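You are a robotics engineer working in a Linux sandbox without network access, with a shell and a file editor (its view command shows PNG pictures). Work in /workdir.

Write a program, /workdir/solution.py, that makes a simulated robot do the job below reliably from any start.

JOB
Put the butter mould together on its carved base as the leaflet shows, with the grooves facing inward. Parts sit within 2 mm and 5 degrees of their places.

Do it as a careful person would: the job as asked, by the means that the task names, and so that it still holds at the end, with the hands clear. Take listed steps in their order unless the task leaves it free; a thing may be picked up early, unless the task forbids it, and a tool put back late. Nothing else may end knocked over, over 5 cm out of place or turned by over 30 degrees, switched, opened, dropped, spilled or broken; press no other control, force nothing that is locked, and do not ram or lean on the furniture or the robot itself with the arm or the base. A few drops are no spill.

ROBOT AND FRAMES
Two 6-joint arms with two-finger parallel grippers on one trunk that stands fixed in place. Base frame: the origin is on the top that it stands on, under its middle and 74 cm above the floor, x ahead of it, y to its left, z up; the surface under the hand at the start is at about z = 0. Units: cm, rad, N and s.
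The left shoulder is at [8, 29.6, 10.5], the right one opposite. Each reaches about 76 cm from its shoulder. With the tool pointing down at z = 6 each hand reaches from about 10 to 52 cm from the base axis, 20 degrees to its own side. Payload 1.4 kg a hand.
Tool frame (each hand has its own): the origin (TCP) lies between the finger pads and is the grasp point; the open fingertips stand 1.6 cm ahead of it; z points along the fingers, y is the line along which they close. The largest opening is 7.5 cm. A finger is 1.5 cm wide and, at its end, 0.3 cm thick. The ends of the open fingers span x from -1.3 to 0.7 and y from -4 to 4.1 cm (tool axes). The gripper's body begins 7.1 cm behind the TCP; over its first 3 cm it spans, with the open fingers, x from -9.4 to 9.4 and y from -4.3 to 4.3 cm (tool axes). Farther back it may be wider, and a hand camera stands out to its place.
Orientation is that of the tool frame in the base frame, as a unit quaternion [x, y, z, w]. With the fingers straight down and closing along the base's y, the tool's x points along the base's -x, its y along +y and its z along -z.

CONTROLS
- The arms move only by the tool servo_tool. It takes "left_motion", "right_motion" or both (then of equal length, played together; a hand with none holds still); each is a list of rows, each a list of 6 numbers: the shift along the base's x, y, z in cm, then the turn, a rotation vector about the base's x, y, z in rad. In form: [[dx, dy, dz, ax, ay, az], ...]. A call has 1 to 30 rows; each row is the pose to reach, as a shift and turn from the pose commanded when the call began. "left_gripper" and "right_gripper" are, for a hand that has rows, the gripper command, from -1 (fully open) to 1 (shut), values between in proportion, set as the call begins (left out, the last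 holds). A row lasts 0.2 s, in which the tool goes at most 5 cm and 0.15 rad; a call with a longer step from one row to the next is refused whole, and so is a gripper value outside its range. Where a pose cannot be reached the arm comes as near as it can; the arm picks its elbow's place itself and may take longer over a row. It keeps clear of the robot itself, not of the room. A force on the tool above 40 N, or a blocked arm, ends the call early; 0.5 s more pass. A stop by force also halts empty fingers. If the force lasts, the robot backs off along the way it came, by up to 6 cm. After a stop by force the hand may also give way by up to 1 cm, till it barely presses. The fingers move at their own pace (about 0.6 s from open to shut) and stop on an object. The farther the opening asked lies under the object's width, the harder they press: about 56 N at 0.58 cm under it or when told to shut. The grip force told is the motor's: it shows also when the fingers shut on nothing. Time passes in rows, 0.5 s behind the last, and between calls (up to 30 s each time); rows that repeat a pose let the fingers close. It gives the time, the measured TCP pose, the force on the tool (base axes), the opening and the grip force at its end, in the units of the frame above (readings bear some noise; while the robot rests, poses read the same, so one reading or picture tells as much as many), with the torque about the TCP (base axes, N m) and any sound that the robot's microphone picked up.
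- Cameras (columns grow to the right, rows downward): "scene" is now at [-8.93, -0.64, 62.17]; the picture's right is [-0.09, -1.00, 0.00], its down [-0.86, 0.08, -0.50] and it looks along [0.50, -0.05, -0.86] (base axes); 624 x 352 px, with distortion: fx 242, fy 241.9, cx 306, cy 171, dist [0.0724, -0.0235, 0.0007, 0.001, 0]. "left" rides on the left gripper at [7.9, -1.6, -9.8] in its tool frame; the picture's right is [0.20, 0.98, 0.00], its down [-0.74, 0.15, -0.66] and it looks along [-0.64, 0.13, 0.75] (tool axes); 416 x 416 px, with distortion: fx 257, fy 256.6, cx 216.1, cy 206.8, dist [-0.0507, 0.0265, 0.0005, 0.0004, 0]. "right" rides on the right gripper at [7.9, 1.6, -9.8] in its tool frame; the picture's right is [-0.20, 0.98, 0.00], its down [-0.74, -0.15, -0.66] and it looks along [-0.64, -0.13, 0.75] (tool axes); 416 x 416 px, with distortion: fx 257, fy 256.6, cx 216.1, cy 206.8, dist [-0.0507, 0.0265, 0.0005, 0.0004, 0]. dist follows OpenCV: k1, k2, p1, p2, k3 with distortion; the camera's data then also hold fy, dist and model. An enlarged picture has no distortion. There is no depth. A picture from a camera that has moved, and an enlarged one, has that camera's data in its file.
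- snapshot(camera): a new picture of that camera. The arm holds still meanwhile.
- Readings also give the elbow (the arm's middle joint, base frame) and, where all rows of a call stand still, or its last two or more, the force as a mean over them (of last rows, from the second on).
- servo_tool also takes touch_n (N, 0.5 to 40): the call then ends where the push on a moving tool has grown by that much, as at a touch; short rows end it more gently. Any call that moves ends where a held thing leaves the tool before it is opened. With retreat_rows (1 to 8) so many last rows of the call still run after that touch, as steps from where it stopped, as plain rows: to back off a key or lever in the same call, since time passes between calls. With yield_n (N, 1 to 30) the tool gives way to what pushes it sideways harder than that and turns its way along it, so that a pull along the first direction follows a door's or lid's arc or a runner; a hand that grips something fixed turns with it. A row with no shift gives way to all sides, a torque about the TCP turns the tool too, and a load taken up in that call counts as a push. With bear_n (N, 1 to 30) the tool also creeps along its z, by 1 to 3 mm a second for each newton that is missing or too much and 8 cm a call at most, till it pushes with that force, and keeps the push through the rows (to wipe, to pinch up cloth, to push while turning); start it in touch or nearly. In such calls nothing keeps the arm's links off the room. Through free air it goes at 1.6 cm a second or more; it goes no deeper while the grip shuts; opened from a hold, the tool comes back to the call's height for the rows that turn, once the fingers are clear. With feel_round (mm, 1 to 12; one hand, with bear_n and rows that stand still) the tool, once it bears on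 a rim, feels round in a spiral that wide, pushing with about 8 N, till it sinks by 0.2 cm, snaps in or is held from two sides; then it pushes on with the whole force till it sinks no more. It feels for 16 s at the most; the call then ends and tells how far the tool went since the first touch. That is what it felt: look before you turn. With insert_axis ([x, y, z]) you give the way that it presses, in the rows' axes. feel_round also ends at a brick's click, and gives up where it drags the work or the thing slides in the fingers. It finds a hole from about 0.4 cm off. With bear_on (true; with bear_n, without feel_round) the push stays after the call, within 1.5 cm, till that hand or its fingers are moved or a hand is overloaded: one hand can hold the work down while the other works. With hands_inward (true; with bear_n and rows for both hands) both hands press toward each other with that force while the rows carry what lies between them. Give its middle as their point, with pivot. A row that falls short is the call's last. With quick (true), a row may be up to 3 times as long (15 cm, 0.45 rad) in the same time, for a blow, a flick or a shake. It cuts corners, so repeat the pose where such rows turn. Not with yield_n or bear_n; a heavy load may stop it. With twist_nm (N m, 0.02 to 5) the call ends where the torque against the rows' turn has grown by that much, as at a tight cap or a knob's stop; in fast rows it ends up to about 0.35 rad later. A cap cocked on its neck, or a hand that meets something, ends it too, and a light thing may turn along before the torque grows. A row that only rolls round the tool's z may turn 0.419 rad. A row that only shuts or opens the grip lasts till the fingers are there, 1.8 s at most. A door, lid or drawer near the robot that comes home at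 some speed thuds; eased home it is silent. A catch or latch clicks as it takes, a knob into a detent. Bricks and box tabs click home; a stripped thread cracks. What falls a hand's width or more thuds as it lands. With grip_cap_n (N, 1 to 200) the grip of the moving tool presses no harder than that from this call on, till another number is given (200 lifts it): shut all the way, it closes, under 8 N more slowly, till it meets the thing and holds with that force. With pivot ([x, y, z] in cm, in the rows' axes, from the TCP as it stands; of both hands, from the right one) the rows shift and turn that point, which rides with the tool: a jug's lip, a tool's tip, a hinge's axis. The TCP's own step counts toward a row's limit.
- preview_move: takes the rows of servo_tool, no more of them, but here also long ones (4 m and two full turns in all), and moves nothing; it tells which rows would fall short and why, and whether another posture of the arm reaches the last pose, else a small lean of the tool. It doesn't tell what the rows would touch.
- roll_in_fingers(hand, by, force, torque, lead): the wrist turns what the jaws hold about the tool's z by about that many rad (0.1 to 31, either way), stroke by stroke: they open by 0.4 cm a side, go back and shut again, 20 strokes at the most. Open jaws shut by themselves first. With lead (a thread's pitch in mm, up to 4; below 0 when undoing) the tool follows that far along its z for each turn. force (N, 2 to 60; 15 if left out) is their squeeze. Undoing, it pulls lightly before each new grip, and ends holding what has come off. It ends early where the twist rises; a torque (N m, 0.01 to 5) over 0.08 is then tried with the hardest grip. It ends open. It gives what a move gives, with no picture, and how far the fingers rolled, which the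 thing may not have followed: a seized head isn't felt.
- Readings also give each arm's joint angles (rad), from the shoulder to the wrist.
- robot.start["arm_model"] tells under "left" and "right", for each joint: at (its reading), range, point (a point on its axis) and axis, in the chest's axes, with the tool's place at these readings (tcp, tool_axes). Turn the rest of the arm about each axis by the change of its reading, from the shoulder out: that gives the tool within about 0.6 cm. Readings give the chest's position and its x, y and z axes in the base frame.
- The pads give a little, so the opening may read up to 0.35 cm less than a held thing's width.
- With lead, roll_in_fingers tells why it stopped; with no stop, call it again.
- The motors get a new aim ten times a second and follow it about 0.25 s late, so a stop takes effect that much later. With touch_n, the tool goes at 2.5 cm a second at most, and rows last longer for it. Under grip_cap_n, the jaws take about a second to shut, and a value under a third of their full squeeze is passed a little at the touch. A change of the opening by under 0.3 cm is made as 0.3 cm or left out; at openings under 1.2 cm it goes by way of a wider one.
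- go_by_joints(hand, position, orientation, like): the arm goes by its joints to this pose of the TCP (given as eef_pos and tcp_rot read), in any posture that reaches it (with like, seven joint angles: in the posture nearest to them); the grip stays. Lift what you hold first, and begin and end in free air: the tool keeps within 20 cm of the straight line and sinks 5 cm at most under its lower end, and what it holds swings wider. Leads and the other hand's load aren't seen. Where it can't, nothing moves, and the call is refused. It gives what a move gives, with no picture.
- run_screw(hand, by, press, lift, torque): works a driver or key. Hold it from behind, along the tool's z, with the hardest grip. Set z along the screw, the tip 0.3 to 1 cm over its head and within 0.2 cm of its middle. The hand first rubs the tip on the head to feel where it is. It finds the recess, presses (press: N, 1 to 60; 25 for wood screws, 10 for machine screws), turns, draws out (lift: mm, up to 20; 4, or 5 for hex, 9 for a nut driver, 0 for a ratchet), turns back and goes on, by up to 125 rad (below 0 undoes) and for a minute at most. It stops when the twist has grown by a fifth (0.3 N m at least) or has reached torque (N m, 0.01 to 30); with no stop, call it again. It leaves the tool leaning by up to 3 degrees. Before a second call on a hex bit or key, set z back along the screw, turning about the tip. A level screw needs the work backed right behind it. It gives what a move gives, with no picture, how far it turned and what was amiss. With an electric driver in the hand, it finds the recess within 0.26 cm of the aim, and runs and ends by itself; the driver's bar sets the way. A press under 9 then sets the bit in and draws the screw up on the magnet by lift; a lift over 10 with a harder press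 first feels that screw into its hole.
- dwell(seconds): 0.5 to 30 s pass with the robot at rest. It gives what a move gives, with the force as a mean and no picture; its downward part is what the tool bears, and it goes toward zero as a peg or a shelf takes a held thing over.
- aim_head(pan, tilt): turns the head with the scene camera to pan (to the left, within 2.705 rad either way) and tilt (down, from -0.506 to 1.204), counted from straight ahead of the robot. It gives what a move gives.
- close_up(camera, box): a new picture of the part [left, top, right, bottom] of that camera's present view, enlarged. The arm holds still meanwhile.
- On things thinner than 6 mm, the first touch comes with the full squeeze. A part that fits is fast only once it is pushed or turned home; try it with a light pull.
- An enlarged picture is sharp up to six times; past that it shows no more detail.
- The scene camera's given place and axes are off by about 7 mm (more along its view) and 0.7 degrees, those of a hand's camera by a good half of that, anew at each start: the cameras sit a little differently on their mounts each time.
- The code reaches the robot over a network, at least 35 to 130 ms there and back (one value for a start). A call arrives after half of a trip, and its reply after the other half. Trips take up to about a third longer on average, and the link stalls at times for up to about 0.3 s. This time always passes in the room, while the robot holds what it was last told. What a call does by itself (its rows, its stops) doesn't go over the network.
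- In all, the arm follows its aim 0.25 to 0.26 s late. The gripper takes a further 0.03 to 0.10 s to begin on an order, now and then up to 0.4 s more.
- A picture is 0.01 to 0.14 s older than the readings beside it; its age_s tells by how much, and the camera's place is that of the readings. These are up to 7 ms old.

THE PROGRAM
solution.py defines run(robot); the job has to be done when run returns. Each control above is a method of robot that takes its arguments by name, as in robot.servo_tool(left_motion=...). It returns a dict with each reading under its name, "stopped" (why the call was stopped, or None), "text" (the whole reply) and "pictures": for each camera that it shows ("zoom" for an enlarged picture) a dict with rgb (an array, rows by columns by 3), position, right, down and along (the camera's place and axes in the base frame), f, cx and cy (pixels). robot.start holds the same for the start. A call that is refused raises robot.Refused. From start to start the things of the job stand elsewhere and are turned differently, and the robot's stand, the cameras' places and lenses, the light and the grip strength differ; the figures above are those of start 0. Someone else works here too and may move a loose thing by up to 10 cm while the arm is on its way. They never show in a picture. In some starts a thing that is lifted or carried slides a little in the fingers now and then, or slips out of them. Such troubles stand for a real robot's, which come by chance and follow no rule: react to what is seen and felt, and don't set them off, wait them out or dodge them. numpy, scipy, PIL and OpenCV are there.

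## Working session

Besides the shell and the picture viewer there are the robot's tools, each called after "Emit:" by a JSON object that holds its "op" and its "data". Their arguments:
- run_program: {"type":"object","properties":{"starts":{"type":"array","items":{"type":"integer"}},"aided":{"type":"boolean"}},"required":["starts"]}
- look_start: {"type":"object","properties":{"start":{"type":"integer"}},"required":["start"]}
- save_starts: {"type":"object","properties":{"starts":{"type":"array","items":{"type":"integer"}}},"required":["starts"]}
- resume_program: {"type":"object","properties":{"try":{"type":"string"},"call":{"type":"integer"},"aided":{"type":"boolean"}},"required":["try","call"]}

Start 0 reads:
time: 0.0
left_eef_pos: [29.98, 24.26, 11.47]
left_tcp_rot: [0.0, 1.0, -0.003, -0.005]
left_force: [0.2, 0.6, -0.1]
left_moment: [-0.02, -0.04, -0.02]
left_gripper_width: 7.49
left_finger_force: 0.1
left_joint angles: [0.195, 0.077, 0.0, 1.789, 1.286, 1.564, 0.195]
left_elbow: [9.89, 29.19, 36.8]
right_eef_pos: [39.72, -29.68, 11.87]
right_tcp_rot: [0.001, 1.0, 0.002, -0.017]
right_force: [0.4, -0.2, -0.4]
right_moment: [0.02, -0.01, 0.0]
right_gripper_width: 7.49
right_finger_force: 0.2
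right_joint angles: [0.005, 0.463, 0.0, 1.285, 1.429, 1.566, 0.007]
right_elbow: [19.81, -29.9, 34.1]
chest position: [0.02, -0.01, 10.5]
chest axes: [[1.0, 0.0, 0.0], [0.0, 1.0, 0.0], [0.0, 0.0, 1.0]]
head pan, tilt: [-0.091, 1.044]
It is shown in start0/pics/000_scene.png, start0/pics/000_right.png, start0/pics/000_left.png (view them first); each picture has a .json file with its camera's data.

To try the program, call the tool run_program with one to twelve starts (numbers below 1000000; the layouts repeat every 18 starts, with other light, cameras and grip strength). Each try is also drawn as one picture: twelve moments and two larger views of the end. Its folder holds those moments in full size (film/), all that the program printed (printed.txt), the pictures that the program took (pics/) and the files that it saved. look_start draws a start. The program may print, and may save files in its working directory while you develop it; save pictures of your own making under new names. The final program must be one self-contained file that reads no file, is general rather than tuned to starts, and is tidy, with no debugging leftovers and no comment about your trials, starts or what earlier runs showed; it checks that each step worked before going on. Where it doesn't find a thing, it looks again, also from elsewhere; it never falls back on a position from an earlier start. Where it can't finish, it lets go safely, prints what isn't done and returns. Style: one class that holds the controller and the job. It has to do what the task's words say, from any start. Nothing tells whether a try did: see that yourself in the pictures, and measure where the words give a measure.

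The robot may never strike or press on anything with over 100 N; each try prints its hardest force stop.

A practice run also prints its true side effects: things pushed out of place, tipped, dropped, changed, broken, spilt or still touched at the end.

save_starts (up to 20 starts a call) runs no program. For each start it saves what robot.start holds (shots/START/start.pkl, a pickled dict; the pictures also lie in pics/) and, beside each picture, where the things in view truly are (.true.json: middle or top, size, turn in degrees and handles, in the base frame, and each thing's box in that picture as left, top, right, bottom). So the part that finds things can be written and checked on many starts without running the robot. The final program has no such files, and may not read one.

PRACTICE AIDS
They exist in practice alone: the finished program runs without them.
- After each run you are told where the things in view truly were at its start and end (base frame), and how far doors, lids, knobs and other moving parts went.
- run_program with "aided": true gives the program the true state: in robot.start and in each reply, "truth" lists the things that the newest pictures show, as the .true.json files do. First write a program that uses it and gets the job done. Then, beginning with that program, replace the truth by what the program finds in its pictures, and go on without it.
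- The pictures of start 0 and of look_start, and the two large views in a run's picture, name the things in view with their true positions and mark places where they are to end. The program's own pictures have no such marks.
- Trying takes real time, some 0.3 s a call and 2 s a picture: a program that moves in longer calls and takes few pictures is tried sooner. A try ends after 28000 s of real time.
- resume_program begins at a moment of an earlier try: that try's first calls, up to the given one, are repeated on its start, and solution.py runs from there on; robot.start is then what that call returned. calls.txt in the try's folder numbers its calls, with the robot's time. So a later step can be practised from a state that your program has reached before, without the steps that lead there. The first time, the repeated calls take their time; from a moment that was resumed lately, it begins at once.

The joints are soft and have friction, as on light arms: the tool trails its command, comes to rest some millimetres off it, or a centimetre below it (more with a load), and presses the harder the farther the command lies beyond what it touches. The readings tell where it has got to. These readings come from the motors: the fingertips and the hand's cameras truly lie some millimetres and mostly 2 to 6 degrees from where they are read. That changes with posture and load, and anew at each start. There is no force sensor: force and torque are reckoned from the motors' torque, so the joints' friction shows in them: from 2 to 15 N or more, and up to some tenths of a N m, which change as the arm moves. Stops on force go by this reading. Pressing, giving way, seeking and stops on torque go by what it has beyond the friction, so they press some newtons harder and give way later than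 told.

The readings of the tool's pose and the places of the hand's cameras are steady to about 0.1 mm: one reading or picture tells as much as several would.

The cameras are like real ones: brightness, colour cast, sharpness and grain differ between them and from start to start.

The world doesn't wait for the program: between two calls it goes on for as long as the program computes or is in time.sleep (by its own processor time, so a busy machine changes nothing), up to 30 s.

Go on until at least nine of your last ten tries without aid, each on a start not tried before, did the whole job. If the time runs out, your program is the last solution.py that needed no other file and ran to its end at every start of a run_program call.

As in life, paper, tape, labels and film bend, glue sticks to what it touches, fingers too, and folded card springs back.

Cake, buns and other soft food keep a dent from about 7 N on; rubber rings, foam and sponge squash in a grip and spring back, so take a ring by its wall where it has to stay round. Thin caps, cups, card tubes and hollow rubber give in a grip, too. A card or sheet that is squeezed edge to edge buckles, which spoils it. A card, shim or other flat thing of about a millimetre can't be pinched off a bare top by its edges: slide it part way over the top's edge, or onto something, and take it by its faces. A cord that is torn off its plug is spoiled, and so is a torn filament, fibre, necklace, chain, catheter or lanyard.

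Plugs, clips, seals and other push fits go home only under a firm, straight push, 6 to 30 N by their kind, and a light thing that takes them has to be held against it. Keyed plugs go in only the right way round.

```bash
cd /workdir; ls -laR . | head -50; cat start0/pics/*.json; nproc; free -g; python3 -V
```

```text
.:
total 16
drwxr-xr-x  4 agent agent 4096 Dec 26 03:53 .
drwxr-xr-x 22 root  root  4096 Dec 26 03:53 ..
drwxr-xr-x  2 agent agent 4096 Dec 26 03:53 pics
drwxr-xr-x  3 agent agent 4096 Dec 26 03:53 start0

./pics:
total 8
drwxr-xr-x 2 agent agent 4096 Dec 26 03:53 .
drwxr-xr-x 4 agent agent 4096 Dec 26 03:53 ..

./start0:
total 12
drwxr-xr-x 3 agent agent 4096 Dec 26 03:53 .
drwxr-xr-x 4 agent agent 4096 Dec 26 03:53 ..
drwxr-xr-x 2 agent agent 4096 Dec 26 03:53 pics

./start0/pics:
total 780
drwxr-xr-x 2 agent agent   4096 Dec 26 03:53 .
drwxr-xr-x 3 agent agent   4096 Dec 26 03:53 ..
-rw-r--r-- 1 agent agent    273 Jan  1  1970 000_left.json
-rw-r--r-- 1 agent agent 213297 Jan  1  1970 000_left.png
-rw-r--r-- 1 agent agent    276 Jan  1  1970 000_right.json
-rw-r--r-- 1 agent agent 219128 Jan  1  1970 000_right.png
-rw-r--r-- 1 agent agent    273 Jan  1  1970 000_scene.json
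-rw-r--r-- 1 agent agent 339435 Jan  1  1970 000_scene.png
{"position": [22.25, 22.73, 21.36], "right": [-0.2034, 0.9791, -0.0008], "down": [0.7461, 0.1556, 0.6474], "along": [0.634, 0.1311, -0.7621], "f": 257.0, "cx": 216.1, "cy": 206.8, "fy": 256.6, "dist": [-0.0507, 0.0265, 0.0005, 0.0004, 0], "model": "radial", "age_s": 0.051}{"position": [32.13, -28.21, 22.14], "right": [0.2041, 0.9789, -0.0013], "down": [0.7613, -0.1578, 0.6289], "along": [0.6155, -0.1294, -0.7774], "f": 257.0, "cx": 216.1, "cy": 206.8, "fy": 256.6, "dist": [-0.0507, 0.0265, 0.0005, 0.0004, 0], "model": "radial", "age_s": 0.032}{"position": [-8.93, -0.64, 62.17], "right": [-0.0909, -0.9959, 0.0], "down": [-0.8607, 0.0785, -0.5029], "along": [0.5009, -0.0457, -0.8643], "f": 242.0, "cx": 306.0, "cy": 171.0, "fy": 241.9, "dist": [0.0724, -0.0235, 0.0007, 0.001, 0], "model": "radial", "age_s": 0.047}2
               total        used        free      shared  buff/cache   available
Mem:               3           0           3           0           0           3
Swap:              0           0           0
Python 3.13.15
```

View /workdir/start0/pics/000_scene.png

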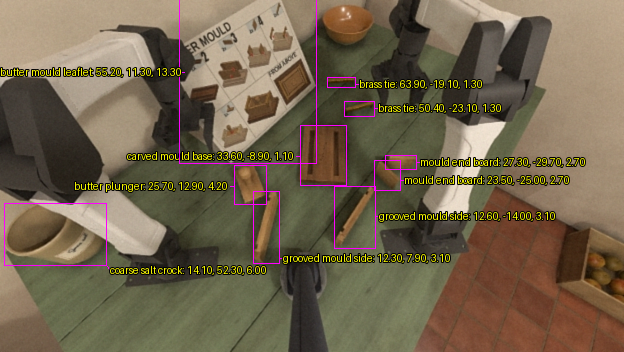

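View /workdir/start0/pics/000_right.png

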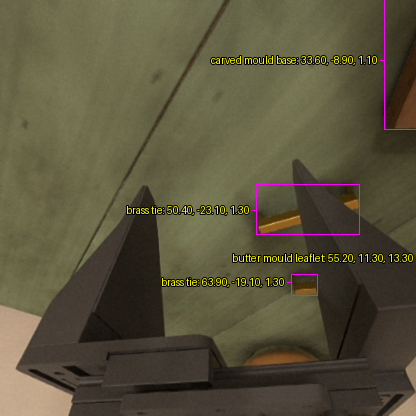

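View /workdir/start0/pics/000_left.png

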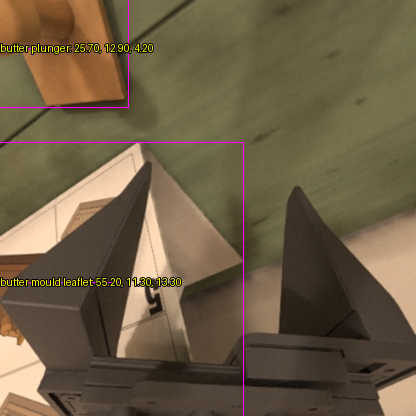

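```bash
cd /workdir; cat > solution.py <<'EOF'
import numpy as np
from PIL import Image
def run(robot):
    print({k:(v if k!='pictures' else list(v)) for k,v in robot.start.items()})
    def cu(cam, box, name):
        r = robot.close_up(camera=cam, box=box)
        p = r['pictures']['zoom']
        print(name, p['rgb'].shape, {k:v for k,v in p.items() if k!='rgb'})
        print(r['text'])
        Image.fromarray(p['rgb']).save(name+'.png')
    cu('scene',[175,0,325,160],'leaf')
    cu('scene',[180,20,260,100],'leaf1')
    cu('scene',[240,0,320,80],'leaf2')
    cu('scene',[240,60,320,140],'leaf3')
    cu('scene',[190,80,270,160],'leaf4')
    cu('scene',[285,115,365,195],'base')
    cu('scene',[320,140,430,250],'side')
    cu('scene',[210,160,320,270],'side2')
    cu('scene',[320,65,380,125],'ties')
EOF
```

```text
(no output)
```

Emit:
{"op": "run_program", "data": {"starts": [0], "aided": true}}

```text
start 0: the program ran to its end; ended at 1 s after 9 calls; force stops 0; side effects: none; picture: runs/001_start0/film.png
truly, at the start (base frame, cm): carved mould base middle [33.6, -8.9, 1.1], turned -9.0 degrees; grooved mould side middle [12.6, -14.0, 3.1], turned -41.0 degrees; mould end board middle [23.5, -25.0, 2.7], turned -60.0 degrees; brass tie middle [50.4, -23.1, 1.3], turned 14.0 degrees; grooved mould side middle [12.3, 7.9, 3.1], turned -15.0 degrees; mould end board middle [27.3, -29.7, 2.7], turned -10.0 degrees; brass tie middle [63.9, -19.1, 1.3], turned 180.0 degrees; butter plunger middle [25.7, 12.9, 4.2], turned -161.0 degrees; butter mould leaflet middle [55.2, 11.3, 13.3], turned -43.0 degrees; coarse salt crock middle [14.1, 52.3, 6.0], turned -30.0 degrees
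truly, at the end (base frame, cm): carved mould base middle [33.6, -8.9, 1.1], turned -9.0 degrees; grooved mould side middle [12.6, -14.0, 3.1], turned -41.0 degrees; mould end board middle [23.5, -25.0, 2.7], turned -60.0 degrees; brass tie middle [50.4, -23.1, 1.3], turned 14.0 degrees; grooved mould side middle [12.3, 7.9, 3.1], turned -15.0 degrees; mould end board middle [27.3, -29.7, 2.7], turned -10.0 degrees; brass tie middle [63.9, -19.1, 1.3], turned 180.0 degrees; butter plunger middle [25.7, 12.9, 4.2], turned -161.0 degrees; butter mould leaflet middle [55.2, 11.3, 13.3], turned -43.0 degrees; coarse salt crock middle [14.1, 52.3, 6.0], turned -30.0 degrees
5009, -0.0457, -0.8643]), 'f': 544.9, 'cx': 435.5, 'cy': 374.5, 'age_s': 0.03}
2.25 times; it has an f, cx and cy of its own
leaf1 (350, 624, 3) {'position': array([-8.93, -0.64, 62.17]), 'right': array([-0.0909, -0.9959,  0.    ]), 'down': array([-0.8607,  0.0785, -0.5029]), 'along': array([ 0.5009, -0.0457, -0.8643]), 'f': 1087.5, 'cx': 690.5, 'cy': 663.1, 'age_s': 0.046}
4.49 times; it has an f, cx and cy of its own
leaf2 (350, 624, 3) {'position': array([-8.93, -0.64, 62.17]), 'right': array([-0.0909, -0.9959,  0.    ]), 'down': array([-0.8607,  0.0785, -0.5029]), 'along': array([ 0.5009, -0.0457, -0.8643]), 'f': 1108.1, 'cx': 429.5, 'cy': 761.8, 'age_s': 0.042}
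4.58 times; it has an f, cx and cy of its own
leaf3 (350, 624, 3) {'position': array([-8.93, -0.64, 62.17]), 'right': array([-0.0909, -0.9959,  0.    ]), 'down': array([-0.8607,  0.0785, -0.5029]), 'along': array([ 0.5009, -0.0457, -0.8643]), 'f': 1076.3, 'cx': 426.8, 'cy': 487.2, 'age_s': 0.044}
4.45 times; it has an f, cx and cy of its own
leaf4 (350, 624, 3) {'position': array([-8.93, -0.64, 62.17]), 'right': array([-0.0909, -0.9959,  0.    ]), 'down': array([-0.8607,  0.0785, -0.5029]), 'along': array([ 0.5009, -0.0457, -0.8643]), 'f': 1068.7, 'cx': 643.2, 'cy': 398.1, 'age_s': 0.037}
4.42 times; it has an f, cx and cy of its own
base (350, 624, 3) {'position': array([-8.93, -0.64, 62.17]), 'right': array([-0.0909, -0.9959,  0.    ]), 'down': array([-0.8607,  0.0785, -0.5029]), 'along': array([ 0.5009, -0.0457, -0.8643]), 'f': 1062.2, 'cx': 229.2, 'cy': 244.8, 'age_s': 0.029}
4.39 times; it has an f, cx and cy of its own
side (350, 624, 3) {'position': array([-8.93, -0.64, 62.17]), 'right': array([-0.0909, -0.9959,  0.    ]), 'down': array([-0.8607,  0.0785, -0.5029]), 'along': array([ 0.5009, -0.0457, -0.8643]), 'f': 774.6, 'cx': 95.0, 'cy': 99.1, 'age_s': 0.042}
3.20 times; it has an f, cx and cy of its own
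side2 (350, 624, 3) {'position': array([-8.93, -0.64, 62.17]), 'right': array([-0.0909, -0.9959,  0.    ]), 'down': array([-0.8607,  0.0785, -0.5029]), 'along': array([ 0.5009, -0.0457, -0.8643]), 'f': 778.6, 'cx': 442.3, 'cy': 35.4, 'age_s': 0.044}
3.22 times; it has an f, cx and cy of its own
ties (350, 624, 3) {'position': array([-8.93, -0.64, 62.17]), 'right': array([-0.0909, -0.9959,  0.    ]), 'down': array([-0.8607,  0.0785, -0.5029]), 'along': array([ 0.5009, -0.0457, -0.8643]), 'f': 1434.2, 'cx': 54.0, 'cy': 620.6, 'age_s': 0.023}
5.93 times; it has an f, cx and cy of its own
```

Emit:
{"op": "save_starts", "data": {"starts": [0,1,2,3,4,5,6,7,8,9,10,11,12,13,14,15,16,17]}}

```text
shots/0: start.pkl, pics/000_scene.true.json, pics/000_right.true.json, pics/000_left.true.json
shots/1: start.pkl, pics/000_scene.true.json, pics/000_right.true.json, pics/000_left.true.json
shots/2: start.pkl, pics/000_scene.true.json, pics/000_right.true.json, pics/000_left.true.json
shots/3: start.pkl, pics/000_scene.true.json, pics/000_right.true.json, pics/000_left.true.json
shots/4: start.pkl, pics/000_scene.true.json, pics/000_right.true.json, pics/000_left.true.json
shots/5: start.pkl, pics/000_scene.true.json, pics/000_right.true.json, pics/000_left.true.json
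shots/6: start.pkl, pics/000_scene.true.json, pics/000_right.true.json, pics/000_left.true.json
shots/7: start.pkl, pics/000_scene.true.json, pics/000_right.true.json, pics/000_left.true.json
shots/8: start.pkl, pics/000_scene.true.json, pics/000_right.true.json, pics/000_left.true.json
shots/9: start.pkl, pics/000_scene.true.json, pics/000_right.true.json, pics/000_left.true.json
shots/10: start.pkl, pics/000_scene.true.json, pics/000_right.true.json, pics/000_left.true.json
shots/11: start.pkl, pics/000_scene.true.json, pics/000_right.true.json, pics/000_left.true.json
shots/12: start.pkl, pics/000_scene.true.json, pics/000_right.true.json, pics/000_left.true.json
shots/13: start.pkl, pics/000_scene.true.json, pics/000_right.true.json, pics/000_left.true.json
shots/14: start.pkl, pics/000_scene.true.json, pics/000_right.true.json, pics/000_left.true.json
shots/15: start.pkl, pics/000_scene.true.json, pics/000_right.true.json, pics/000_left.true.json
shots/16: start.pkl, pics/000_scene.true.json, pics/000_right.true.json, pics/000_left.true.json
shots/17: start.pkl, pics/000_scene.true.json, pics/000_right.true.json, pics/000_left.true.json
```

```bash
cd /workdir; ls -R runs/001_start0; cat runs/001_start0/printed.txt | head -c 7000; cat shots/0/pics/000_scene.true.json
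```

```text
runs/001_start0:
base.png
calls.txt
film
film.png
leaf.png
leaf1.png
leaf2.png
leaf3.png
leaf4.png
pics
printed.txt
side.png
side2.png
solution.py
ties.png

runs/001_start0/film:
00_0s.png
01_0s.png
02_0s.png
03_0s.png
04_0s.png
05_0s.png
06_1s.png
07_1s.png
08_1s.png
09_1s.png
10_1s.png
11_1s.png

runs/001_start0/pics:
000_left.json
000_left.png
000_right.json
000_right.png
000_scene.json
000_scene.png
001_zoom.json
001_zoom.png
002_zoom.json
002_zoom.png
003_zoom.json
003_zoom.png
004_zoom.json
004_zoom.png
005_zoom.json
005_zoom.png
006_zoom.json
006_zoom.png
007_zoom.json
007_zoom.png
008_zoom.json
008_zoom.png
009_zoom.json
009_zoom.png
{'stopped': None, 'text': 'time: 0.0\nleft_eef_pos: [29.98, 24.26, 11.47]\nleft_tcp_rot: [0.0, 1.0, -0.003, -0.005]\nleft_force: [0.2, 0.6, -0.1]\nleft_moment: [-0.02, -0.04, -0.02]\nleft_gripper_width: 7.49\nleft_finger_force: 0.1\nleft_joint angles: [0.195, 0.077, 0.0, 1.789, 1.286, 1.564, 0.195]\nleft_elbow: [9.89, 29.19, 36.8]\nright_eef_pos: [39.72, -29.68, 11.87]\nright_tcp_rot: [0.001, 1.0, 0.002, -0.017]\nright_force: [0.4, -0.2, -0.4]\nright_moment: [0.02, -0.01, 0.0]\nright_gripper_width: 7.49\nright_finger_force: 0.2\nright_joint angles: [0.005, 0.463, 0.0, 1.285, 1.429, 1.566, 0.007]\nright_elbow: [19.81, -29.9, 34.1]\nchest position: [0.02, -0.01, 10.5]\nchest axes: [[1.0, 0.0, 0.0], [0.0, 1.0, 0.0], [0.0, 0.0, 1.0]]\nhead pan, tilt: [-0.091, 1.044]', 'time': 0.0, 'left_eef_pos': [29.98, 24.26, 11.47], 'left_tcp_rot': [0.0, 1.0, -0.003, -0.005], 'left_force': [0.2, 0.6, -0.1], 'left_moment': [-0.02, -0.04, -0.02], 'left_gripper_width': 7.49, 'left_finger_force': 0.1, 'left_joint angles': [0.195, 0.077, 0.0, 1.789, 1.286, 1.564, 0.195], 'left_elbow': [9.89, 29.19, 36.8], 'right_eef_pos': [39.72, -29.68, 11.87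], 'right_tcp_rot': [0.001, 1.0, 0.002, -0.017], 'right_force': [0.4, -0.2, -0.4], 'right_moment': [0.02, -0.01, 0.0], 'right_gripper_width': 7.49, 'right_finger_force': 0.2, 'right_joint angles': [0.005, 0.463, 0.0, 1.285, 1.429, 1.566, 0.007], 'right_elbow': [19.81, -29.9, 34.1], 'chest position': [0.02, -0.01, 10.5], 'chest axes': [[1.0, 0.0, 0.0], [0.0, 1.0, 0.0], [0.0, 0.0, 1.0]], 'head pan, tilt': [-0.091, 1.044], 'truth': [{'name': 'carved mould base', 'centre': [33.6, -8.9, 1.1], 'size': [19.6, 12.8, 2.2], 'yaw': -9.0, 'tilt': 0, 'foot_top_z': [0.0, 2.2]}, {'name': 'grooved mould side', 'centre': [12.6, -14.0, 3.1], 'size': [16.0, 1.4, 6.2], 'yaw': -41.0, 'tilt': 0, 'foot_top_z': [0.0, 6.2]}, {'name': 'mould end board', 'centre': [23.5, -25.0, 2.7], 'size': [0.8, 6.9, 5.4], 'yaw': -60.0, 'tilt': 0, 'foot_top_z': [0.0, 5.4]}, {'name': 'brass tie', 'centre': [50.4, -23.1, 1.3], 'size': [1.1, 9.7, 2.6], 'yaw': 14.0, 'tilt': 0, 'foot_top_z': [0.0, 2.6]}, {'name': 'grooved mould side', 'centre': [12.3, 7.9, 3.1], 'size': [16.0, 1.4, 6.2], 'yaw': -15.0, 'tilt': 0, 'foot_top_z': [0.0, 6.2]}, {'name': 'mould end board', 'centre': [27.3, -29.7, 2.7], 'size': [0.8, 6.9, 5.4], 'yaw': -10.0, 'tilt': 0, 'foot_top_z': [0.0, 5.4]}, {'name': 'brass tie', 'centre': [63.9, -19.1, 1.3], 'size': [1.1, 9.7, 2.6], 'yaw': 180.0, 'tilt': 0, 'foot_top_z': [0.0, 2.6]}, {'name': 'butter plunger', 'centre': [25.7, 12.9, 4.2], 'size': [10.6, 5.8, 8.4], 'yaw': -161.0, 'tilt': 0, 'foot_top_z': [0.0, 8.4]}, {'name': 'butter mould leaflet', 'centre': [55.2, 11.3, 13.3], 'size': [42.0, 19.3, 26.5], 'yaw': -43.0, 'tilt': 0, 'foot_top_z': [0.0, 26.5]}, {'name': 'coarse salt crock', 'centre': [14.1, 52.3, 6.0], 'size': [11.0, 11.0, 12.0], 'yaw': -30.0, 'tilt': 0, 'foot_top_z': [0.0, 12.0]}], 'pictures':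 ['scene', 'right', 'left'], 'arm_model': {'left': {'at': [0.19548, 0.0761, 0.0, 1.78896, 1.28666, 1.56416, 0.19548], 'range': [[-2.58309, 3.01942], [-1.53589, 2.05949], [0.0, 0.0], [0.03491, 3.05433], [-1.53589, 1.53589], [0.03491, 3.10669], [-2.05949, 2.05949]], 'point': [[6.0, 30.0, -4.09], [7.96, 29.61, 0.0], [7.96, 29.61, 0.0], [9.93, 29.22, 26.33], [34.64, 24.32, 24.96], [38.44, 23.57, 17.52], [34.52, 24.33, 14.03]], 'axis': [[0.0, 0.0, -1.0], [0.1943, 0.9809, 0.0], [0.0, 0.0, 0.0], [0.1943, 0.9809, 0.0], [0.1943, 0.9809, 0.0], [0.9809, -0.1943, -0.0102], [0.0113, 0.0045, 0.9999]], 'slides': [False, False, False, False, False, False, False], 'tcp': [29.98, 24.27, 0.98], 'tool_axes': [[-0.9999, 0.0, 0.0113], [0.0, 1.0, -0.0045], [-0.0113, -0.0045, -0.9999]]}, 'right': {'at': [0.00611, 0.46286, 0.0, 1.28421, 1.4296, 1.56591, 0.00785], 'range': [[-2.58309, 3.01942], [-1.53589, 2.05949], [0.0, 0.0], [0.03491, 3.05433], [-1.53589, 1.53589], [0.03491, 3.10669], [-2.05949, 2.05949]], 'point': [[6.0, -30.0, -4.09], [8.0, -29.99, 0.0], [8.0, -29.99, 0.0], [19.79, -29.91, 23.62], [44.96, -29.76, 25.24], [48.65, -29.74, 17.7], [44.58, -29.75, 14.31]], 'axis': [[0.0, 0.0, 1.0], [-0.006, 1.0, 0.0], [0.0, 0.0, 0.0], [-0.006, 1.0, 0.0], [-0.006, 1.0, 0.0], [-0.9994, -0.006, 0.0351], [-0.0351, 0.0048, -0.9994]], 'slides': [False, False, False, False, False, False, False], 'tcp': [39.72, -29.68, 1.37], 'tool_axes': [[-0.9994, 0.0018, 0.0351], [0.0019, 1.0, 0.0047], [-0.0351, 0.0048, -0.9994]]}}}
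leaf (350, 624, 3) {'position': array([-8.93, -0.64, 62.17]), 'right': array([-0.0909, -0.9959,  0.    ]), 'down': array([-0.8607,  0.0785, -0.5029]), 'along': array([ 0.5009, -0.0457, -0.8643]), 'f': 544.9, 'cx': 435.5, 'cy': 374.5, 'age_s': 0.03}
2.25 times; it has an f, cx and cy of its own
leaf1 (350, 624, 3) {'position': array([-8.93, -0.64, 62.17]), 'right': array([-0.0909, -0.9959,  0.    ]), 'down': array([-0.8607,  0.0785, -0.5029]), 'along': array([ 0.5009, -0.0457, -0.8643]), 'f': 1087.5, 'cx': 690.5, 'cy': 663.1, 'age_s': 0.046}
4.49 times; it has an f, cx and cy of its own
leaf2 (350, 624, 3) {'position': array([-8.93, -0.64, 62.17]), 'right': array([-0.0909, -0.9959,  0.    ]), 'down': array([-0.8607,  0.0785, -0.5029]), 'along': array([ 0.5009, -0.0457, -0.8643]), 'f': 1108.1, 'cx': 429.5, 'cy': 761.8, 'age_s': 0.042}
4.58 times; it has an f, cx and cy of its own
leaf3 (350, 624, 3) {'position': array([-8.93, -0.64, 62.17]), 'right': array([-0.0909, -0.9959,  0.    ]), 'down': array([-0.8607,  0.0785, -0.5029]), 'along': array([ 0.5009, -0.0457, -0.8643]), 'f': 1076.3, 'cx': 426.8, 'cy': 487.2, 'age_s': 0.044}
4.45 times; it has an f, cx and cy of its own
leaf4 (350, 624, 3) {'position': array([-8.93, -0.64, 62.17]), 'right': array([-0.0909, -0.9959,  0.    ]), 'down': array([-0.8607,  0.0785, -0.5029]), 'along': array([ 0.5009, -0.0457, -0.8643]), 'f': 1068.7, 'cx': 643.2, 'cy': 398.1, 'age_s': 0.037}
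4.42 times; it has an f, cx and cy of its own
base (350, 624, 3) {'position': array([-8.93, -0.64, 62.17]), 'right': array([-0.0909, -0.9959,  0.    ]), 'down': array([-0.8607,  0.0785, -0.5029]), 'along': array([ 0.5009, -0.0457, -0.8643]), 'f': 1062.2, 'cx': 229.2, 'cy': 244.8, 'age_s': 0.029}
4.39 times; it has an f, cx and cy of its own
side (350, 624, 3) {'position': array([-8.93, -0.64, 62.17]), 'right': array([-0.0909, -0.9959,  0.    ]), 'down': array([-0.8607,  0.0785, -0.5029]), 'along': array([ 0.5009, -0.0457, -0.8643]), 'f': 774.6, 'cx': 95.0, 'cy': 99.1, 'age_s': 0.042}
3.20 times; it has an f, cx and cy of its own
side2 (350, 624, 3) {'position': array([-8.93, -0.64, 62.17]), 'right': array([-0.0909, -0.9959,  0.    ]), 'down': array([-0.8607,  0.0785, -0.5029]), 'along': array([ 0.5009, -0.0457, -0.8643]), 'f': 778.6, 'cx': 442.3, 'cy': 35.4, 'age_s': 0.044}
3.22 times; it has an f, cx and cy of its own
ties (350, 624, 3) {'position': array([-8.93, -0.64, 62.17]), 'right': array([-0.0909, -0.9959,  0.    ]), 'down': array([-0.8607,  0.0785, -0.5029]), 'along': array([ 0.500{"time_s": 0.0, "things": [{"name": "carved mould base", "centre": [33.6, -8.9, 1.1], "size": [19.6, 12.8, 2.2], "yaw": -9.0, "tilt": 0, "foot_top_z": [0.0, 2.2], "box": [300, 125, 346, 185]}, {"name": "grooved mould side", "centre": [12.6, -14.0, 3.1], "size": [16.0, 1.4, 6.2], "yaw": -41.0, "tilt": 0, "foot_top_z": [0.0, 6.2], "box": [334, 186, 375, 248]}, {"name": "mould end board", "centre": [23.5, -25.0, 2.7], "size": [0.8, 6.9, 5.4], "yaw": -60.0, "tilt": 0, "foot_top_z": [0.0, 5.4], "box": [374, 160, 400, 190]}, {"name": "brass tie", "centre": [50.4, -23.1, 1.3], "size": [1.1, 9.7, 2.6], "yaw": 14.0, "tilt": 0, "foot_top_z": [0.0, 2.6], "box": [344, 101, 374, 116]}, {"name": "grooved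 mould side", "centre": [12.3, 7.9, 3.1], "size": [16.0, 1.4, 6.2], "yaw": -15.0, "tilt": 0, "foot_top_z": [0.0, 6.2], "box": [253, 191, 279, 263]}, {"name": "mould end board", "centre": [27.3, -29.7, 2.7], "size": [0.8, 6.9, 5.4], "yaw": -10.0, "tilt": 0, "foot_top_z": [0.0, 5.4], "box": [385, 155, 416, 169]}, {"name": "brass tie", "centre": [63.9, -19.1, 1.3], "size": [1.1, 9.7, 2.6], "yaw": 180.0, "tilt": 0, "foot_top_z": [0.0, 2.6], "box": [327, 77, 355, 87]}, {"name": "butter plunger", "centre": [25.7, 12.9, 4.2], "size": [10.6, 5.8, 8.4], "yaw": -161.0, "tilt": 0, "foot_top_z": [0.0, 8.4], "box": [234, 165, 266, 204]}, {"name": "butter mould leaflet", "centre": [55.2, 11.3, 13.3], "size": [42.0, 19.3, 26.5], "yaw": -43.0, "tilt": 0, "foot_top_z": [0.0, 26.5], "box": [179, -13, 316, 163]}, {"name": "coarse salt crock", "centre": [14.1, 52.3, 6.0], "size": [11.0, 11.0, 12.0], "yaw": -30.0, "tilt": 0, "foot_top_z": [0.0, 12.0], "box": [4, 203, 106, 265]}]}
```

View /workdir/runs/001_start0/film.png

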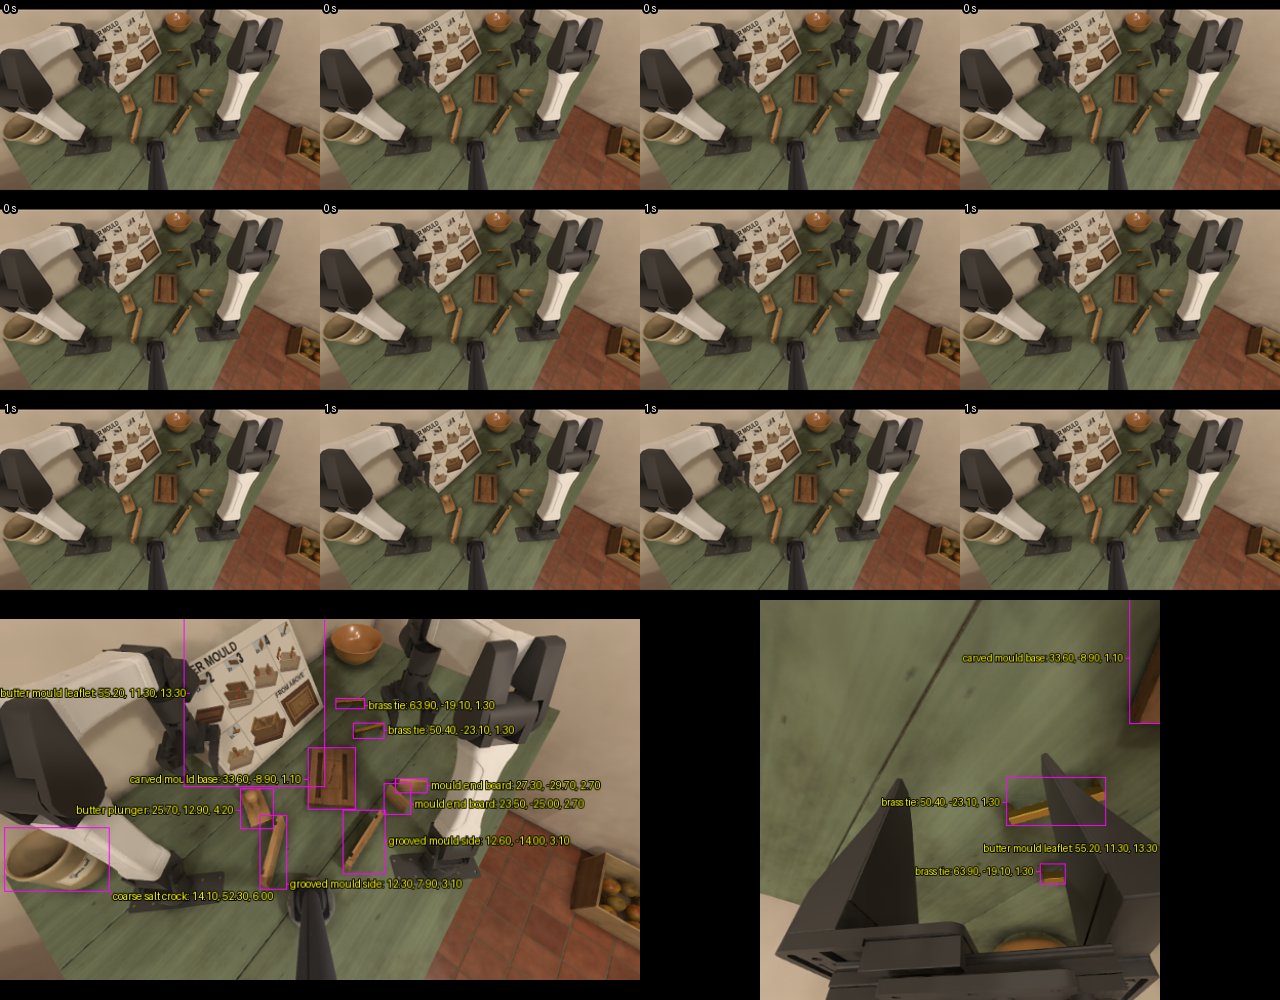

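```bash
cd /workdir; mkdir -p tmp; cat > mont.py <<'EOF'
import sys
from PIL import Image
def mont(files, cols, out, scale=1.0):
    ims=[Image.open(f).convert('RGB') if isinstance(f,str) else Image.fromarray(f) for f in files]
    ims=[i.resize((int(i.width*scale),int(i.height*scale)),Image.LANCZOS) for i in ims]
    w=max(i.width for i in ims);h=max(i.height for i in ims)
    rows=(len(ims)+cols-1)//cols
    M=Image.new('RGB',(w*cols,h*rows))
    for k,i in enumerate(ims): M.paste(i,((k%cols)*w,(k//cols)*h))
    M.save(out)
if __name__=='__main__':
    mont(sys.argv[4:],int(sys.argv[2]),sys.argv[1],float(sys.argv[3]))
EOF
cd runs/001_start0; python3 ../../mont.py ../../tmp/a.png 2 1.3 leaf1.png leaf2.png leaf3.png leaf4.png;  python3 ../../mont.py ../../tmp/b.png 2 1.3 base.png side.png side2.png ties.png
```

```text
(no output)
```

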